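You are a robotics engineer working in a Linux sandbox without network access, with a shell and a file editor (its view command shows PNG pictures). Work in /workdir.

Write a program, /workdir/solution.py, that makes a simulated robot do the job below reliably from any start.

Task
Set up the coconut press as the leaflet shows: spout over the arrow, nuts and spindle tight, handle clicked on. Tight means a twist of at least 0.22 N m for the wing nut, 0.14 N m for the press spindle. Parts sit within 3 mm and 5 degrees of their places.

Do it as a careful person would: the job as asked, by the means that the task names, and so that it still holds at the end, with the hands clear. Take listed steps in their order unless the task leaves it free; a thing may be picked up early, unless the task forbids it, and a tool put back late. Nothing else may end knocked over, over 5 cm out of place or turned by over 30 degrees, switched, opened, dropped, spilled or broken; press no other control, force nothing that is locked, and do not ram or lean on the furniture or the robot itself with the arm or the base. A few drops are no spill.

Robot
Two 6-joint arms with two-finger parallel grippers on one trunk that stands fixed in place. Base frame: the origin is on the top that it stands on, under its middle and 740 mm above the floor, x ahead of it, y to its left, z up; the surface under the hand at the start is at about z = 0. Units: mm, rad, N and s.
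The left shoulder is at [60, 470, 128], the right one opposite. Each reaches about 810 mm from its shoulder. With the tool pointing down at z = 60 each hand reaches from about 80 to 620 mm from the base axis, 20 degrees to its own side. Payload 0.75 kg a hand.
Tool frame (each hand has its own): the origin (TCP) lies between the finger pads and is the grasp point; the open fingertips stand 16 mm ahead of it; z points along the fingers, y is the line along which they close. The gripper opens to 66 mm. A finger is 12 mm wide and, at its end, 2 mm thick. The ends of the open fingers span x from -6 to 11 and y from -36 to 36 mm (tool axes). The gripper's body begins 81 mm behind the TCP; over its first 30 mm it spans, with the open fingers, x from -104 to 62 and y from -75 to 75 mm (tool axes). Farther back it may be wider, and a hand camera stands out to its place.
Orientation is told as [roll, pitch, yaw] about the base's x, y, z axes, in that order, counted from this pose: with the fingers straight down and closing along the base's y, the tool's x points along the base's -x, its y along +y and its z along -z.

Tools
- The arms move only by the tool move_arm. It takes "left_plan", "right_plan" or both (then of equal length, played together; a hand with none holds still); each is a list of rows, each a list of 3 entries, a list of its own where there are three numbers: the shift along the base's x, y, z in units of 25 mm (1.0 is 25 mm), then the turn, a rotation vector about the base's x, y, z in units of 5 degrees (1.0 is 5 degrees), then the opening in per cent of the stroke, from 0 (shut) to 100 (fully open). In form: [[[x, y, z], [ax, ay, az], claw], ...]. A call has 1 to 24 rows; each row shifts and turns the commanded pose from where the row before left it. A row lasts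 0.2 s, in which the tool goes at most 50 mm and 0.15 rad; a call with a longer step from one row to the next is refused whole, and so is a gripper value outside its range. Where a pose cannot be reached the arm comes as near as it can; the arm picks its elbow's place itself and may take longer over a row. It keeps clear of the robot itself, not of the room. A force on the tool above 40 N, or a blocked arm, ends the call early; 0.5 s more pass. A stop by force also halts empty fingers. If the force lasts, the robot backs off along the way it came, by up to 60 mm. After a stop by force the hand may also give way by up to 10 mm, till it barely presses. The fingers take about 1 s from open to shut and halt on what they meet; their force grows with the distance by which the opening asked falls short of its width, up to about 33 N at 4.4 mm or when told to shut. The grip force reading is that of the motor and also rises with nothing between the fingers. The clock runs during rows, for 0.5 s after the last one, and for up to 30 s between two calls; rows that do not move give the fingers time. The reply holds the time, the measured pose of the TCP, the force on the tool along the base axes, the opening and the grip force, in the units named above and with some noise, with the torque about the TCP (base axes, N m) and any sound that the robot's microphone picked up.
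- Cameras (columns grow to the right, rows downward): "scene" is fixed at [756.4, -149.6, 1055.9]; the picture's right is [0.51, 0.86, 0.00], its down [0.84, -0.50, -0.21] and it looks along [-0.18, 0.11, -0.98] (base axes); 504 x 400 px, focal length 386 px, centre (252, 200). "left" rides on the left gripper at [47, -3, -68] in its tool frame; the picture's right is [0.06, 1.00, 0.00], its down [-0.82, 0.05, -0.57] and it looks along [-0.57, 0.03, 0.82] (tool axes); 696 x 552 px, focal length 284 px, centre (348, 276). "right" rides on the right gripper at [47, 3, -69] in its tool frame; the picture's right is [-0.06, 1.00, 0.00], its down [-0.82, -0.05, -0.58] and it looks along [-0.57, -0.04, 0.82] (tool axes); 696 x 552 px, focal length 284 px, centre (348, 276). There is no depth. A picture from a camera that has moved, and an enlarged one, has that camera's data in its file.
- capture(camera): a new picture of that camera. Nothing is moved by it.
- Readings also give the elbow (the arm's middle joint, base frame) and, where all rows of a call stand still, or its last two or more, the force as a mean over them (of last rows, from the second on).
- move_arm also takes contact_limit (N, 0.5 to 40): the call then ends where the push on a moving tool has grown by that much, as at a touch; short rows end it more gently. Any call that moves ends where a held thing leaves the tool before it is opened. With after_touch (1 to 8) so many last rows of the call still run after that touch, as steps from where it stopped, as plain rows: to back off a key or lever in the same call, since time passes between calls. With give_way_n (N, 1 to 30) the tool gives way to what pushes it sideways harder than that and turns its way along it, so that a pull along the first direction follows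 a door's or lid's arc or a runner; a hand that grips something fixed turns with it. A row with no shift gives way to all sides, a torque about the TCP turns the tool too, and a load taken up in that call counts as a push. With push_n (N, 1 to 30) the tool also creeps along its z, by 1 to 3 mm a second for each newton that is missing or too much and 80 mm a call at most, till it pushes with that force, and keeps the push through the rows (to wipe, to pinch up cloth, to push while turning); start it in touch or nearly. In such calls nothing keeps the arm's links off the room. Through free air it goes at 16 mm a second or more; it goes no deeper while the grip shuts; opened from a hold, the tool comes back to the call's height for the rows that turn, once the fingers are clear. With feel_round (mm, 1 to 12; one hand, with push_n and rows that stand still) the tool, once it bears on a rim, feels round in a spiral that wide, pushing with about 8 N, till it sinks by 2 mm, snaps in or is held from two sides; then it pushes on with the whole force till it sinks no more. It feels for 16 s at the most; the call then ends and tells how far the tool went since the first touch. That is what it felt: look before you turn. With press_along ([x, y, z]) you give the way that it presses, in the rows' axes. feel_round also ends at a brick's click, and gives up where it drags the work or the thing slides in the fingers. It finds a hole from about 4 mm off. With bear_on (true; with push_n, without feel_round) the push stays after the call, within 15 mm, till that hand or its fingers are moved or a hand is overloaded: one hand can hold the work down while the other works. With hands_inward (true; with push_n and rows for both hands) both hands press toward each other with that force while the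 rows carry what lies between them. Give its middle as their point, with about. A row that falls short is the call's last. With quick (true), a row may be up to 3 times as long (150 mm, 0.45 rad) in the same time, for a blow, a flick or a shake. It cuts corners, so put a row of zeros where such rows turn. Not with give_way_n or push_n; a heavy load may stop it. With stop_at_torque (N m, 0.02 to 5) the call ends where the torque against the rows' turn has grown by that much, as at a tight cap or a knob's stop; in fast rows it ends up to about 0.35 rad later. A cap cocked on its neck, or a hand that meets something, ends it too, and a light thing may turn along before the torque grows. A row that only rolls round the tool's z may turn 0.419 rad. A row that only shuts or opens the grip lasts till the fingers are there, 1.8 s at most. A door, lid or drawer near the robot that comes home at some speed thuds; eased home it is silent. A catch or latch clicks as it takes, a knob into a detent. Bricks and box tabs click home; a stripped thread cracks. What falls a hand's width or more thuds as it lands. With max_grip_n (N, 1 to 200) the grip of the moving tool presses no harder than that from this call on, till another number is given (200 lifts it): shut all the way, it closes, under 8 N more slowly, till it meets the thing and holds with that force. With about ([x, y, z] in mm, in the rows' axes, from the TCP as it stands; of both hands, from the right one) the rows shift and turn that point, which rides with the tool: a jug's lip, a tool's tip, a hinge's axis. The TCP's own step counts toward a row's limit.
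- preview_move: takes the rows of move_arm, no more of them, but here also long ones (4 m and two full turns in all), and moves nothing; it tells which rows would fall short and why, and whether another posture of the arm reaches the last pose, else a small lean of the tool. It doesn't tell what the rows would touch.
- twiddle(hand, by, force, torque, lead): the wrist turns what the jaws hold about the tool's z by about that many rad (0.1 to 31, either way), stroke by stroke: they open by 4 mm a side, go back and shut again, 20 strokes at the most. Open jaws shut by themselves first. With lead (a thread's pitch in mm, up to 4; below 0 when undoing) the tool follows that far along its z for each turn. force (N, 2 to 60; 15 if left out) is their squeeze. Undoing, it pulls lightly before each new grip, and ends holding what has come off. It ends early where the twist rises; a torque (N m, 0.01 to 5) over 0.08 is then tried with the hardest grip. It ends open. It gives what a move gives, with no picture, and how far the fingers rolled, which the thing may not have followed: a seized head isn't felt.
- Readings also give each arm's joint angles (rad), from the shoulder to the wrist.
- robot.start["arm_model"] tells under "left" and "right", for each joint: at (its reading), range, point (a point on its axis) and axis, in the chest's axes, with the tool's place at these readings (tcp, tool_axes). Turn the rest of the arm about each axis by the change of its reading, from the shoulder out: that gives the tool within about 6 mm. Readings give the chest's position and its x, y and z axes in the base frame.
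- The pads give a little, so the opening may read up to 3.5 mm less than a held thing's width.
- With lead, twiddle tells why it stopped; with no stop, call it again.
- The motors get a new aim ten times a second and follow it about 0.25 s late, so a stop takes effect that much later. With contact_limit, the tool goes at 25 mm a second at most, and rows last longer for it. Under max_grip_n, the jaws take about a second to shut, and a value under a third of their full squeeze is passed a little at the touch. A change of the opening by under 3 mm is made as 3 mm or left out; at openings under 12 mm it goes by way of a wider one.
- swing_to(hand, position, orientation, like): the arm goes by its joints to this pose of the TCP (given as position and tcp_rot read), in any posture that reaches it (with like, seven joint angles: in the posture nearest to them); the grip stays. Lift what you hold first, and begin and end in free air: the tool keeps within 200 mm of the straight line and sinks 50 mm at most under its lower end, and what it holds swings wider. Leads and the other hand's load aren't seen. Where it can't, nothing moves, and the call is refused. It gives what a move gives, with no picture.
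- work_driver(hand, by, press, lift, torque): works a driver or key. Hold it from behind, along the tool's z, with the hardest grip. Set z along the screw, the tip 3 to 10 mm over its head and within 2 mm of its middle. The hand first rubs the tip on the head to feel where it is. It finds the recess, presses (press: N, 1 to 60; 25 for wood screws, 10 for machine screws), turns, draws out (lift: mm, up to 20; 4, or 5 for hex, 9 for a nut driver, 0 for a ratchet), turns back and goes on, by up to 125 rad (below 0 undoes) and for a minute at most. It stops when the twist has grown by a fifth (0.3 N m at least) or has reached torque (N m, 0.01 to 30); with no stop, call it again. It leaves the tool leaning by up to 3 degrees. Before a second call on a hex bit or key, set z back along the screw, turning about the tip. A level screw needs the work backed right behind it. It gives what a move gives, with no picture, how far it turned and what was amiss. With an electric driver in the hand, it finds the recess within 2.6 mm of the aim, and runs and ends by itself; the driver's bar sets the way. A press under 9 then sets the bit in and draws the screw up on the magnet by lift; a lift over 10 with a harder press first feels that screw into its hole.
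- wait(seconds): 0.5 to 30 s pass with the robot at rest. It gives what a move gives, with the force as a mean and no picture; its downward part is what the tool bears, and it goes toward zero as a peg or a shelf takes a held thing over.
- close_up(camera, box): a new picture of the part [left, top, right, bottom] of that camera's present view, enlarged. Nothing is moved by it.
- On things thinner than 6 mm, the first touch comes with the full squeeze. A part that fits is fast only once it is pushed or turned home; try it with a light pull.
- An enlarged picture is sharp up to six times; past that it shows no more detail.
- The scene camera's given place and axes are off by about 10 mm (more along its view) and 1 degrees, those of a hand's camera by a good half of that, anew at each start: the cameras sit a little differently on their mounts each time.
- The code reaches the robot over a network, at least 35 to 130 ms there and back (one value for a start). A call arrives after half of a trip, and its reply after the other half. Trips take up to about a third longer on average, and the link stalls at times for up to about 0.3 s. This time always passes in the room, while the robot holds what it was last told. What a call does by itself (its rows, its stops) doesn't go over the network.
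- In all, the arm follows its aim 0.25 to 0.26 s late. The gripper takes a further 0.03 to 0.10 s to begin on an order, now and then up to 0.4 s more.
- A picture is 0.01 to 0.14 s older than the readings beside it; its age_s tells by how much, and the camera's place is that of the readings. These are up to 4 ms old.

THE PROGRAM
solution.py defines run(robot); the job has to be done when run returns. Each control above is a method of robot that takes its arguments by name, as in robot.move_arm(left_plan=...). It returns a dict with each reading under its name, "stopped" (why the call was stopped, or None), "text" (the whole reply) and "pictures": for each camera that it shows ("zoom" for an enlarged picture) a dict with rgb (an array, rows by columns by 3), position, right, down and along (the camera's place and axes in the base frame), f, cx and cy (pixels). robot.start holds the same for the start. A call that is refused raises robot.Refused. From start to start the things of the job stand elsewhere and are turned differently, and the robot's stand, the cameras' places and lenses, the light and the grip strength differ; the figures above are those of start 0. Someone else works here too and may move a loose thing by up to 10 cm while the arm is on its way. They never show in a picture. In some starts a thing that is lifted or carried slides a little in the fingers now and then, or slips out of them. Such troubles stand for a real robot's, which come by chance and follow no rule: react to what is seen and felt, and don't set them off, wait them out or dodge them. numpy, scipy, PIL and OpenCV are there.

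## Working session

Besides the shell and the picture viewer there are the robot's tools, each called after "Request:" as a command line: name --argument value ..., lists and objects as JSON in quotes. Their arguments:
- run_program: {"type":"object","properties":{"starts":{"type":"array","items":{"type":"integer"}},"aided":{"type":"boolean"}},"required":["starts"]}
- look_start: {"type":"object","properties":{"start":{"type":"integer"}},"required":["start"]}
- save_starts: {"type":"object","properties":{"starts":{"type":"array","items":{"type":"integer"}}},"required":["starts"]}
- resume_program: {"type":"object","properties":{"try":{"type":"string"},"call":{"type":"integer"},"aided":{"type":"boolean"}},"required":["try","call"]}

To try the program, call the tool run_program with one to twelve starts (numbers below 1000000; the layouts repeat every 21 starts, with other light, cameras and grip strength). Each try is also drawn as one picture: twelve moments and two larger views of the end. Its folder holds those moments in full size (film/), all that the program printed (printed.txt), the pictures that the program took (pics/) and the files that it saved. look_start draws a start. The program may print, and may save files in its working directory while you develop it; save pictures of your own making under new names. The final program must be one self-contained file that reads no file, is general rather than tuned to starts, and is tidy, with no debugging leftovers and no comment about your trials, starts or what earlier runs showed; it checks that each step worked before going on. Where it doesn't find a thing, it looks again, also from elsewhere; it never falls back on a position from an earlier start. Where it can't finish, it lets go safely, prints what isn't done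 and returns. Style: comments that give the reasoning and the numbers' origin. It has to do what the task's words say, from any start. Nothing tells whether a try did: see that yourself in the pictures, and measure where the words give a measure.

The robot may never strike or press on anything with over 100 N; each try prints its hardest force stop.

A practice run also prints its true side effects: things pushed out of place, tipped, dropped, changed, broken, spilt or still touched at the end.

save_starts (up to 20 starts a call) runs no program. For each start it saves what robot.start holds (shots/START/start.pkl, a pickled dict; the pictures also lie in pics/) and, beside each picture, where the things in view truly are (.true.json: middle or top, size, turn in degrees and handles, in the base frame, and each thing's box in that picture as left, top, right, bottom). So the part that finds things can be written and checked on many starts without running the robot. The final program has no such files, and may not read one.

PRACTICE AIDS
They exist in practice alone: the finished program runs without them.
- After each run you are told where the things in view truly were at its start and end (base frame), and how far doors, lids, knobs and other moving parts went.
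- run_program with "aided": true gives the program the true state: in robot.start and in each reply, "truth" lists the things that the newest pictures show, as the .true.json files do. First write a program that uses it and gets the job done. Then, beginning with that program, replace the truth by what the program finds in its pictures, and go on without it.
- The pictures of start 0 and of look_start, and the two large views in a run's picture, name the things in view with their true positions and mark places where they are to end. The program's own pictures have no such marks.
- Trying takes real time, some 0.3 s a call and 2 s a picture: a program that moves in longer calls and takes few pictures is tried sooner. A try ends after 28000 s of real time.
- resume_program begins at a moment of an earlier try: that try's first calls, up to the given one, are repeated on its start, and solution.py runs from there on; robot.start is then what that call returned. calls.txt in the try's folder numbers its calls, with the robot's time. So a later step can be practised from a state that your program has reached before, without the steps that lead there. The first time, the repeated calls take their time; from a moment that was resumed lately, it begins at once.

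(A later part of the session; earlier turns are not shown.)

```bash
cd /workdir && ls && cat build.sh && wc -l src/*.py dev/*.py
```

```text
__pycache__
build.sh
dev
mont.py
pics
runs
shots
solution.py
src
start0
tab.py
tmp
#!/bin/bash
# build.sh [extra files]: src/*.py (+ dev hooks) -> solution.py
cd /workdir; cat src/[a-z]_*.py "$@" > solution.py; python -m py_compile solution.py && wc -l solution.py
   98 src/a_geometry.py
  269 src/b_shapes.py
  131 src/c_vision.py
  140 src/d_filter.py
  173 src/e_arm.py
  136 src/f_bench.py
   17 dev/cal1.py
   39 dev/cal2.py
   35 dev/collect.py
   60 dev/fing.py
   23 dev/g1.py
   26 dev/g2.py
   13 dev/g3.py
  107 dev/geo.py
   50 dev/lib0.py
   21 dev/off.py
  100 dev/parts.py
   11 dev/plot.py
   39 dev/s1.py
   22 dev/t1.py
   41 dev/t2.py
   44 dev/t3.py
   24 dev/t4.py
   17 dev/t5.py
   26 dev/t6.py
  238 dev/vis.py
 1900 total
```

```bash
cd /workdir && cat src/a_*.py src/b_*.py
```

```text
"""Sets up the coconut press: pan, basket, bundle, plate, beam, wing nuts, spindle, handle.

Every part is found by fitting its known edges to the pictures. One Kalman filter holds the
parts' poses together with the errors of the cameras and of the arms' readings, so each look
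also calibrates the robot. Lengths are in mm; angles are in rad unless a name says deg.
"""
import functools

import cv2
import numpy as np
from numpy.linalg import norm
from scipy.spatial import ConvexHull
from scipy.spatial.transform import Rotation

DEG = np.pi / 180
UP = np.array([0., 0., 1.])


class Trouble(Exception):
    """A step did not work; the text says how."""


# ---------------------------------------------------------------- geometry

def unit(v):
    v = np.asarray(v, float)
    return v / np.maximum(norm(v, axis=-1, keepdims=True), 1e-12)


def frame(R=None, p=(0, 0, 0)):
    T = np.eye(4)
    if R is not None:
        T[:3, :3] = R
    T[:3, 3] = p
    return T


def shift(x=0., y=0., z=0.):
    return frame(None, (x, y, z))


def spin(axis, angle):
    """A turn about the x, y or z axis (0, 1, 2)."""
    i, j = (axis + 1) % 3, (axis + 2) % 3
    T = np.eye(4)
    T[i, i] = T[j, j] = np.cos(angle)
    T[j, i] = np.sin(angle)
    T[i, j] = -T[j, i]
    return T


def inv(T):
    return frame(T[:3, :3].T, -T[:3, :3].T @ T[:3, 3])


def apply(T, P):
    return np.asarray(P, float) @ T[:3, :3].T + T[:3, 3]


def motion(x):
    """The frame for six numbers: a rotation vector, then a shift."""
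    return frame(Rotation.from_rotvec(np.array(x[:3], float)).as_matrix(), x[3:])


def numbers(T):
    """The inverse of motion."""
    return np.r_[Rotation.from_matrix(T[:3, :3]).as_rotvec(), T[:3, 3]]


def between(A, B, part):
    return A @ motion(part * numbers(inv(A) @ B))


def adjoint(T):
    """Carries a small motion from the frame T into the frame that T is given in."""
    A = np.zeros((6, 6))
    A[:3, :3] = A[3:, 3:] = T[:3, :3]
    A[3:, :3] = np.cross(T[:3, 3], T[:3, :3].T).T
    return A


def yaw_of(T):
    return np.arctan2(T[1, 0] - T[0, 1], T[0, 0] + T[1, 1])


def tilt_of(T):
    return np.arccos(np.clip(T[2, 2], -1, 1))


def wrap(angle, period=2 * np.pi):
    return (angle + period / 2) % period - period / 2


def spread(tilt_deg, yaw_deg, level, height):
    """A pose's covariance from its standard deviations."""
    return np.diag(np.square([tilt_deg * DEG, tilt_deg * DEG, yaw_deg * DEG, level, level, height]))


# ---------------------------------------------------------------- shapes

class Shape:
    """The edges that a thing shows and the solids that it is made of, in its own frame."""

    def __init__(self):
        self.rings, self.lines, self.rods, self.tubes, self.hulls = [], [], [], [], []
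        self.skin = np.zeros((0, 3))

    def ring(self, r, z, x=0., y=0., fillet=0.):
        self.rings.append((x, y, z, r, fillet))

    def path(self, *points):
        points = np.array(points, float)
        self.lines += zip(points, points[1:])

    def rectangle(self, x, y, z):
        self.path((x, y, z), (-x, y, z), (-x, -y, z), (x, -y, z), (x, y, z))

    def rod(self, a, b, r):
        self.rods.append((np.array(a, float), np.array(b, float), r))

    def tube(self, r, z0, z1, bore=0., x=0., y=0.):
        self.tubes.append((x, y, r, bore, z0, z1))
        a = np.linspace(0, 2 * np.pi, max(6, int(r)), endpoint=False)
        for radius in np.arange(r, bore, -10.):
            for z in np.linspace(z0, z1, 2 + int((z1 - z0) / 8)) if radius == r else [z1]:
                self.skin = np.vstack([self.skin, np.c_[x + radius * np.cos(a), y + radius * np.sin(a), 0 * a + z]])

    def hull(self, corners):
        self.hulls.append(np.unique(ConvexHull(corners).equations.round(6), axis=0))
        self.skin = np.vstack([self.skin, corners])

    def box(self, lo, hi, place=np.eye(4)):
        axes = [np.linspace(a, b, 2 + int((b - a) / 12)) for a, b in zip(lo, hi)]
        grid = np.stack(np.meshgrid(*axes), -1).reshape(-1, 3)
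        outer = ((grid == lo) | (grid == hi))[:, :2].any(1) | (grid[:, 2] == hi[2])
        self.hull(apply(place, grid[outer]))

    def cylinder(self, r, z0, z1, bore=0., x=0., y=0., foot=True, top=True):
        self.tube(r, z0, z1, bore, x, y)
        self.rod((x, y, z0), (x, y, z1), r)
        if top:
            self.ring(r, z1, x, y)
        if foot:
            self.ring(r, z0, x, y)
        if bore:
            self.ring(bore, z1, x, y)

    def block(self, lo, hi, fillet=0.):
        """A box without its lower edges, which shadows mimic too well."""
        (x0, y0, z0), (x1, y1, z1) = np.add(lo, (fillet, fillet, 0)), np.subtract(hi, fillet)
        edges = [((x0, y, z1), (x1, y, z1)) for y in (y0, y1)] + [((x, y0, z1), (x, y1, z1)) for x in (x0, x1)]
        for a, b in edges + [((x, y, z0), (x, y, z1)) for x in (x0, x1) for y in (y0, y1)]:
            if fillet:
                self.rod(a, b, fillet)
            else:
                self.path(a, b)
        self.box(np.add(lo, .3 * fillet), np.subtract(hi, .3 * fillet))

    def outline(self, eye, step):
        """Points on the edges as seen from eye, about step apart, and their tangents."""
        points, tangents = [], []

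        def straight(a, b):
            n = max(1, round(norm(b - a) / step))
            points.append(a + np.outer((np.arange(n) + .5) / n, b - a))
            tangents.append(np.tile(unit(b - a), (n, 1)))

        for x, y, z, r, fillet in self.rings:
            a = np.linspace(0, 2 * np.pi, max(6, round(2 * np.pi * r / step)), endpoint=False)
            out, tangent = np.c_[np.cos(a), np.sin(a), 0 * a], np.c_[-np.sin(a), np.cos(a), 0 * a]
            p = out * (r - fillet) + (x, y, z - fillet)
            if fillet:
                side = unit(np.cross(tangent, eye - p))
                p = p + fillet * side * np.sign((side * (out + UP)).sum(1))[:, None]
            points.append(p)
            tangents.append(tangent)
        for a, b in self.lines:
            straight(a, b)
        for a, b, r in self.rods:
            axis = unit(b - a)
            off = eye - a - axis * ((eye - a) @ axis)
            c = min(r / max(norm(off), 1e-6), 1.)
            across = np.sqrt(1 - c * c) * np.cross(axis, unit(off))
            for side in (c * unit(off) + across, c * unit(off) - across):
                straight(a + r * side, b + r * side)
        return np.vstack(points), np.vstack(tangents)

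    def hides(self, P, eye, skin=.12):
        """Which of the points P lie behind one of the solids, each shrunk by skin."""
        d = eye - P
        d = np.where(np.abs(d) < 1e-9, 1e-9, d)
        hidden = np.zeros(len(P), bool)
        for planes in self.hulls:
            rate = d @ planes[:, :3].T + 1e-12
            t = -(P @ planes[:, :3].T + planes[:, 3] + skin) / rate
            hidden |= np.where(rate < 0, t, 0).max(1, initial=0) < np.where(rate > 0, t, 1).min(1, initial=1)
        a = (d[:, :2] ** 2).sum(1)
        for x, y, r, bore, z0, z1 in self.tubes:
            q = P[:, :2] - (x, y)
            mid = -(q * d[:, :2]).sum(1) / a
            miss = (q ** 2).sum(1) - a * mid ** 2
            outer, inner = (np.sqrt(np.maximum(s ** 2 - miss, 0) / a) for s in (r - skin, max(bore + skin, 0)))
            t0, t1 = (z0 + skin - P[:, 2]) / d[:, 2], (z1 - skin - P[:, 2]) / d[:, 2]
            lo = np.maximum(np.maximum(np.minimum(t0, t1), mid - outer), 0)
            hi = np.minimum(np.minimum(np.maximum(t0, t1), mid + outer), 1)
            hidden |= (lo < hi) & ((lo < mid - inner) | (hi > mid + inner) | (bore == 0))
        return hidden

    def distance(self, P):
        """How far each of the points P is from the solids; near corners it comes out too small."""
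        d = np.full(len(P), np.inf)
        for planes in self.hulls:
            d = np.minimum(d, (P @ planes[:, :3].T + planes[:, 3]).max(1))
        for x, y, r, bore, z0, z1 in self.tubes:
            radius = np.hypot(P[:, 0] - x, P[:, 1] - y)
            d = np.minimum(d, np.max([radius - r, bore - radius - 99 * (bore == 0), z0 - P[:, 2], P[:, 2] - z1], 0))
        return d


# The sizes were measured in close-ups. Each origin lies under the middle of the thing's foot.
POST_X = 72.      # the posts stand this far either side of the base's middle
BASE_TOP = 18.
SHOULDER_Z = 133.  # the beam rests on the posts' shoulders
STUD_TOP = 160.
BEAM_HIGH = 18.
PAN_FLOOR = 3.5


def base_shape():
    s = Shape()
    s.block((-100, -70, 0), (100, 70, BASE_TOP), 4.8)
    s.cylinder(57, BASE_TOP, 22.8, bore=53)
    s.ring(53, BASE_TOP)
    for x in (-POST_X, POST_X):
        s.cylinder(11, BASE_TOP, 22.5, x=x, foot=False)
        s.cylinder(7.4, 22.5, SHOULDER_Z, x=x, foot=False)
        s.cylinder(3.8, SHOULDER_Z, 158.5, x=x, top=False)
        s.ring(2.8, STUD_TOP, x=x)
    return s


def pan_shape():
    """The spout points along -y, as does the arrow on the base."""
    s = Shape()
    s.cylinder(52, 0, 26, bore=49.35)
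    s.tube(52, 0, PAN_FLOOR)
    s.rod((0, -52, 12.2), (0, -81, 12.2), 5.4)
    s.box((-3.6, -81, 8.6), (3.6, -52, 15.8))
    for a in np.arange(30, 360, 60) * DEG:
        s.cylinder(2.46, 4, 9, x=39.7 * np.cos(a), y=39.7 * np.sin(a), top=False)
    return s


def basket_shape():
    s = Shape()
    s.cylinder(36, 0, 70, bore=33)
    return s


def bundle_shape():
    s = Shape()
    s.cylinder(28.5, 8, 47, foot=False, top=False)
    s.tube(24, 0, 54)
    s.ring(29, 42)
    s.ring(28.5, 55, fillet=8.)
    return s


def plate_shape():
    s = Shape()
    s.cylinder(32, 1, 7, top=False, foot=False)
    s.ring(32, 7.6, fillet=1.)
    s.cylinder(11.1, 7.6, 35, top=False)
    s.ring(11.1, 36, fillet=1.)
    return s


def beam_shape():
    s = Shape()
    s.block((-88, -15, 0), (88, 15, BEAM_HIGH))
    s.cylinder(14, BEAM_HIGH, 24, bore=8.4)
    for x in (-POST_X, POST_X):
        s.ring(4.4, BEAM_HIGH, x=x)
    return s


def nut_shape():
    s = Shape()
    s.cylinder(9, 0, 11, bore=4.3)
    for sign in (1, -1):
        wing = [(19 * sign, 12), (19 * sign, 22), (13 * sign, 22), (7 * sign, 11)]
        for y in (-2, 2):
            s.path(*[(x, y, z) for x, z in wing])
        for x, z in wing[1:3]:
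            s.path((x, -2, z), (x, 2, z))
        s.hull([(x, y, z) for x, z in wing + [(8.5 * sign, 2)] for y in (-2, 2)])
    return s


def spindle_shape():
    s = Shape()
    s.cylinder(6.9, 0, 33.4, top=False, foot=False)
    s.cylinder(8, 33.4, 56, top=False)
    s.cylinder(15.75, 56, 73, top=False)
    s.ring(15.75, 74, fillet=1.)
    s.block((-5, -5, 74), (5, 5, 85.5))
    s.rectangle(5, 5, 74)
    s.rectangle(3.4, 3.4, 88)
    s.box((-3.4, -3.4, 80), (3.4, 3.4, 88))
    return s


def handle_shape():
    s = Shape()
    s.block((-13, -12, 0), (13, 12, 16))
    s.rectangle(5.5, 5.5, 16)
    s.block((13.3, -7.8, 0), (60, 7.8, 15.4), 3.)
    s.block((-60, -7.8, 0), (-13.3, 7.8, 15.4), 3.)
    return s


def slab_shape(height):
    """The board and the rack."""
    s = Shape()
    s.block((-130, -150, 0), (130, 150, height))
    return s


def leaflet_shape():
    """An A3 sheet that leans back and faces -y; the origin is the middle of its lower edge.

    White on a pale table shows poorly, so the printed grid and the dark panel count as edges.
    """
    s = Shape()
    lean = spin(0, -28 * DEG)
    s.box((-210, 0, 0), (210, 3, 297), lean)
    frames = [(-210, 210, 0, 297), (-201, 201, 8, 268), (106, 196, 35, 97)]
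    paths = [[(x0, z0), (x1, z0), (x1, z1), (x0, z1), (x0, z0)] for x0, x1, z0, z1 in frames]
    for path in paths + [[(-201, 139), (201, 139)]] + [[(x, 8), (x, 268)] for x in (-100, 0, 100)]:
        s.path(*apply(lean, [(x, 0, z) for x, z in path]))
    return s


@functools.cache
def hand_shape(gap):
    """The hand in the tool frame, with those edges of the fingers that its own camera sees."""
    s = Shape()
    y = gap / 2 - .3
    for side in (1, -1):
        mirror = np.array([1, side, 1])
        s.path(*np.array([(-20.5, y + 4.7, -34), (-3, y, 16), (6.8, y, 16), (6.8, y + 1.6, 16),
                          (11.9, y + 11.2, -8)]) * mirror)
        tip = [(x, y + out, 16) for x in (-3, 6.8) for out in (0, 1.6)]
        root = [(-27.5, y + 6.6, -54), (29, y + 6.6, -54), (-18, y + 29.7, -54), (21.6, y + 29.7, -54)]
        s.hull(np.array(tip + root) * mirror)
        s.hull(np.array([(x, y + out, z) for x in (-24, 24) for out in (8, 32) for z in (-28, -74)]) * mirror)
    s.box((-32, -75, -102), (28, 75, -74))
    s.box((-112, -26, -140), (-32, 26, -92))
    s.box((28, -12, -100), (62, 12, -72))
    s.tube(38, -215, -102)
    return s


LINK = Shape()  # the upper arm or the forearm
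LINK.tube(36, -20, 320)
```

```bash
cd /workdir && cat src/c_*.py src/d_*.py
```

```text
# ---------------------------------------------------------------- pictures

class Picture:
    def __init__(self, data):
        self.rgb = np.asarray(data['rgb'])
        self.f, self.centre = data['f'], np.array([data['cx'], data['cy']]) - .5
        axes = np.stack([data['right'], data['down'], data['along']], 1)
        self.read = frame(Rotation.from_matrix(axes).as_matrix(), data['position'])
        self.size = np.array(self.rgb.shape[1::-1])
        # On a log scale an edge in the shade counts like one in the light. Colour gets more
        # weight than brightness, since the edge of a shadow has little of it.
        log = np.log(self.rgb.astype(np.float32) + 25)
        grey = log.mean(2, keepdims=True)
        self.log = .7 * grey + 2 * (log - grey)
        self.cache = {}

    def project(self, P):
        return self.centre + self.f * P[..., :2] / np.maximum(P[..., 2:], 1e-3)

    def gradients(self, blur):
        if blur not in self.cache:
            smooth = cv2.GaussianBlur(self.log, (0, 0), blur)
            self.cache[blur] = [cv2.Sobel(smooth, -1, *d, scale=.31 * blur) for d in ((1, 0), (0, 1))]
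        return self.cache[blur]

    def directions(self, cell):
        """Per cell of pixels, the edges' direction as a doubled angle; of length 1 for a clear edge."""
        if ('directions', cell) not in self.cache:
            gx, gy = self.gradients(max(1., .6 * cell))
            z = (gx * gx - gy * gy).sum(2) + 2j * (gx * gy).sum(2)
            z = z / (np.abs(z) + .1 ** 2)
            z = cv2.GaussianBlur(np.dstack([z.real, z.imag]), (0, 0), .5 * cell)
            self.cache['directions', cell] = z[::cell, ::cell].copy()
        return self.cache['directions', cell]

    def nearest_edges(self, uv, normal, reach):
        """For each point the way along its normal to the likeliest edge, and that edge's clearness."""
        s = np.arange(-int(reach) - 2, int(reach) + 3, dtype=np.float32)
        at = (uv[:, None] + s[None, :, None] * normal[:, None]).astype(np.float32)
        gx, gy = (cv2.remap(g, at[..., 0], at[..., 1], cv2.INTER_CUBIC)
                  for g in self.gradients(1. if reach < 6 else 1.5))
        nx, ny = normal[:, 0, None, None], normal[:, 1, None, None]
        # An edge counts only where it runs within 30 degrees of the expected one.
        g = np.sqrt(np.maximum(((gx * nx + gy * ny) ** 2 - 3 * (gy * nx - gx * ny) ** 2).sum(2), 0))
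        mid = g[:, 1:-1]
        clear = (mid >= g[:, :-2]) * (mid > g[:, 2:]) * mid ** 2 / (mid ** 2 + .08 ** 2)
        k = (clear * mid ** .25 * np.exp(-.5 * (s[1:-1] / (.6 * reach)) ** 2)).argmax(1)
        rows = np.arange(len(uv))
        a, b, c = g[rows, k], g[rows, k + 1], g[rows, k + 2]
        return s[k + 1] + np.clip(.5 * (a - c) / np.minimum(a - 2 * b + c, -1e-9), -.5, .5), clear[rows, k]

    def best_shift(self, uv, normal, reach, cell):
        """The shift of up to reach pixels that lays an outline best on the edges, and the match."""
        r = int(reach / cell) + 1
        field = np.pad(self.directions(cell), ((r + 1, r + 1), (r + 1, r + 1), (0, 0)))
        doubled = np.c_[normal[:, 0] ** 2 - normal[:, 1] ** 2, 2 * normal[:, 0] * normal[:, 1]].astype(np.float32)
        total = np.zeros((2 * r + 1, 2 * r + 1), np.float32)
        for (u, v), want in zip(np.round(uv / cell).astype(int) + 1, doubled):
            total += field[v:v + 2 * r + 1, u:u + 2 * r + 1] @ want
        v, u = np.unravel_index(total.argmax(), total.shape)
        return np.array([u - r, v - r]) * cell, total[v, u] / (len(uv) + 10)


class Matcher:
    """Fits one shape to one picture. Poses are those of the shape in the camera's frame."""

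    def __init__(self, picture, shape, screens=()):
        self.picture, self.shape, self.screens = picture, shape, screens

    def visible(self, T, pixels):
        """The edge points in view, about pixels apart: own frame, place and normal in the picture."""
        pic, eye = self.picture, inv(T)[:3, 3]
        P, tangent = self.shape.outline(eye, max(pixels * norm(eye) / pic.f, .3))
        C = apply(T, P)
        uv = pic.project(C)
        normal = unit((pic.project(C + .05 * tangent @ T[:3, :3].T) - uv)[:, ::-1] * (1, -1))
        seen = (C[:, 2] > 10) & (uv > 3).all(1) & (uv < pic.size - 4).all(1) & ~self.shape.hides(P, eye)
        for shape, place, skin in self.screens:
            seen[seen] = ~shape.hides(apply(inv(place), C[seen]), inv(place)[:3, 3], skin)
        return P[seen], uv[seen], normal[seen]

    def rates(self, T, P, way):
        """How many pixels each point moves along its way, per small motion of the shape."""
        C = apply(T, P)
        g = np.c_[way, -(way * C[:, :2]).sum(1) / C[:, 2]] * self.picture.f / C[:, 2:] @ T[:3, :3]
        return np.c_[np.cross(P, g), g]

    def slide(self, T, doubt, reach, cell):
        """T moved by the best shift in the picture, in the way that its covariance makes likeliest."""
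        P, uv, normal = self.visible(T, 2.5 * cell)
        if len(P) < 8:
            return 0., T
        step, match = self.picture.best_shift(uv, normal, reach, cell)
        J = np.array([self.rates(T, P, np.tile(way, (len(P), 1))).mean(0) for way in np.eye(2)])
        return match, T @ motion(doubt @ J.T @ np.linalg.solve(J @ doubt @ J.T + 1e-3 * np.eye(2), step))

    def fit(self, T, expected, doubt, reach):
        """Draws T onto the edges. Gives the share of the outline found, the pose and its information."""
        prior = np.linalg.inv(doubt + 1e-10 * np.eye(6))
        for reach in np.maximum(reach * .7 ** np.arange(7), 3):
            P, uv, normal = self.visible(T, 4)
            if len(P) < 12:
                return 0., T, np.zeros((6, 6))
            # The shapes are true to about 0.2 mm, the edges to about a pixel.
            noise = np.hypot(1., .2 * self.picture.f / np.median(apply(T, P)[:, 2]))
            off, clear = self.picture.nearest_edges(uv, normal, max(reach, 2 * noise))
            J, x = self.rates(T, P, normal), np.zeros(6)
            for scale in (.6, .6, .3, .3, .3):
                miss = (off - J @ x) / max(scale * reach, noise)
                weight = clear / (1 + miss ** 2) ** 2 / (2 * noise) ** 2
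                information = J.T @ (J * weight[:, None])
                x = np.linalg.solve(information + prior, J.T @ (weight * off) + prior @ numbers(inv(T) @ expected))
            T = T @ motion(x)
        return (clear * np.exp(-.5 * ((off - J @ x) / noise) ** 2)).sum() / (len(P) + 10), T, information

    def find(self, expected, doubt):
        """Like fit, from starting points that cover the doubt about the expected pose."""
        P, uv, normal = self.visible(expected, 8)
        if len(P) < 8:
            return 0., expected, np.zeros((6, 6))
        J = self.rates(expected, P, normal)
        reach = 3 * np.sqrt(np.percentile(((J @ doubt) * J).sum(1), 90))
        starts = [expected]
        if reach > 8:
            cell = int(np.clip(reach / 14, 2, 5))
            draws = np.random.default_rng(0).multivariate_normal(np.zeros(6), doubt, int(min(reach, 40)))
            slid = [self.slide(expected @ motion(x), doubt, reach, cell) for x in [np.zeros(6), *draws]]
            starts += [T for _, T in sorted(slid, key=lambda s: -s[0])[:3]]
        return max((self.fit(T, expected, doubt, np.clip(reach, 5, 12)) for T in starts), key=lambda r: r[0])


# ---------------------------------------------------------------- what is known

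class Filter:
    """A Kalman filter over six numbers for each member. The members form a tree of frames."""

    def __init__(self):
        self.members, self.covariance = [], np.zeros((0, 0))

    def add(self, member, covariance):
        self.members.append(member)
        self.covariance = np.pad(self.covariance, (0, 6))
        slot = slice(len(self.covariance) - 6, len(self.covariance))
        self.covariance[slot, slot] = covariance
        return slot

    def rates(self, body, viewer=None):
        """How the body moves against the viewer, in its own frame, per change of the state."""
        J = np.zeros((6, len(self.covariance)))
        for member, sign in ((body, 1), (viewer, -1)):
            while member:
                J[:, member.slot] += sign * member.twists()
                member = member.parent
        return adjoint(inv(body.pose())) @ J

    def doubt(self, body, viewer=None):
        J = self.rates(body, viewer)
        return J @ self.covariance @ J.T

    def update(self, body, viewer, seen, information):
        """Takes in that the body was seen at this pose in the viewer's frame."""
        done = np.zeros(len(self.covariance))
        for _ in range(3):  # errors of several degrees are not linear enough for one round
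            J = self.rates(body, viewer)
            miss = numbers(inv(body.pose()) @ (viewer.pose() if viewer else np.eye(4)) @ seen) + J @ done
            gain = self.covariance @ J.T @ np.linalg.solve(np.eye(6) + information @ J @ self.covariance @ J.T,
                                                           information)
            for member in self.members:
                member.nudge((gain @ miss - done)[member.slot])
            done = gain @ miss
        self.covariance -= gain @ J @ self.covariance
        self.covariance = (self.covariance + self.covariance.T) / 2


class Body:
    """A frame at an uncertain place in its parent's frame."""

    def __init__(self, known, parent, place, covariance):
        self.known, self.parent, self.place = known, parent, place
        self.slot = known.add(self, covariance)

    def pose(self):
        return self.parent.pose() @ self.place if self.parent else self.place

    def twists(self):
        return adjoint(self.pose())

    def nudge(self, x):
        self.place = self.place @ motion(x)

    def loosen(self, covariance, keep=1.):
        """Keeps that share of what is known about the place and adds new doubt."""
        self.known.covariance[self.slot] *= keep
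        self.known.covariance[:, self.slot] *= keep
        self.known.covariance[self.slot, self.slot] += covariance

    def put(self, parent, place, covariance):
        self.parent, self.place = parent, place
        self.loosen(covariance, keep=0.)

    def hand_to(self, parent, covariance):
        """From now on the body moves with another parent."""
        change = np.eye(len(self.known.covariance))
        change[self.slot] = self.known.rates(self, parent)
        self.known.covariance = change @ self.known.covariance @ change.T
        self.parent, self.place = parent, inv(parent.pose()) @ self.pose() if parent else self.pose()
        self.loosen(covariance)


class Thing(Body):
    def __init__(self, known, name, shape, period):
        """period: the turn about its z after which it looks the same; 0 for a round thing."""
        super().__init__(known, None, np.eye(4), np.zeros((6, 6)))
        self.name, self.shape, self.period, self.found = name, shape, period, False

    def skin(self):
        return apply(self.pose(), self.shape.skin)


class Linkage:
    """An arm's six joints, each of which truly stands at its reading plus an unknown offset.

    The angles are counted so that the tool's axes are Rz(a) Ry(b + c) Rz(d) Ry(e) Rz(f), with
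    the elbow up and e above 0.
    """

    def __init__(self, known, parent, model, chest):
        points = np.array(model['point']) + chest
        tcp = np.array(model['tcp']) + chest
        self.parent, self.shoulder = parent, points[1]
        self.lengths = norm([points[3] - points[1], points[5] - points[3], tcp - points[5]], axis=1)
        self.q = self.angles(frame(np.array(model['tool_axes']).T, tcp))
        # The waist and the rolls have ranges that are the same both ways, so their signs don't matter.
        joints = [0, 1, 3, 4, 5, 6]
        zero = (self.q - np.array(model['at'])[joints]) * [0, 1, 1, 0, 1, 0]
        self.limits = np.array(model['range'])[joints] + zero[:, None]
        self.offsets = np.zeros(6)
        self.slot = known.add(self, np.diag(np.square(np.array([1., 1.2, 1.5, 3.5, 3.5, 3.5]) * DEG)))

    def frames(self, q):
        upper, fore, hand = self.lengths
        frames = [frame(None, self.shoulder)]
        for axis, angle, length in zip((2, 1, 1, 2, 1, 2), q, (0, 0, upper, fore, 0, 0)):
            frames.append(frames[-1] @ shift(z=length) @ spin(axis, angle))
        return frames[1:] + [frames[-1] @ shift(z=hand)]

    def tool(self, q):
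        return self.frames(q)[-1]

    def angles(self, T):
        """The joint angles for a pose of the tool; out of reach the elbow comes out straight."""
        upper, fore, hand = self.lengths
        x, y, z = T[:3, 3] - hand * T[:3, 2] - self.shoulder
        a = np.arctan2(y, x)
        c = np.arccos(np.clip((x * x + y * y + z * z - upper ** 2 - fore ** 2) / (2 * upper * fore), -1, 1))
        b = np.arctan2(np.hypot(x, y), z) - np.arctan2(fore * np.sin(c), upper + fore * np.cos(c))
        M = (spin(2, a) @ spin(1, b + c)).T[:3, :3] @ T[:3, :3]
        return np.array([a, b, c, np.arctan2(M[1, 2], M[0, 2]), tilt_of(M), np.arctan2(M[2, 1], -M[2, 0])])

    def pose(self):
        return self.parent.pose() @ self.tool(self.q + self.offsets)

    def twists(self):
        stand = self.parent.pose()
        return np.array([adjoint(stand @ F)[:, axis]
                         for F, axis in zip(self.frames(self.q + self.offsets), (2, 1, 1, 2, 1, 2))]).T

    def nudge(self, x):
        self.offsets = self.offsets + x
```

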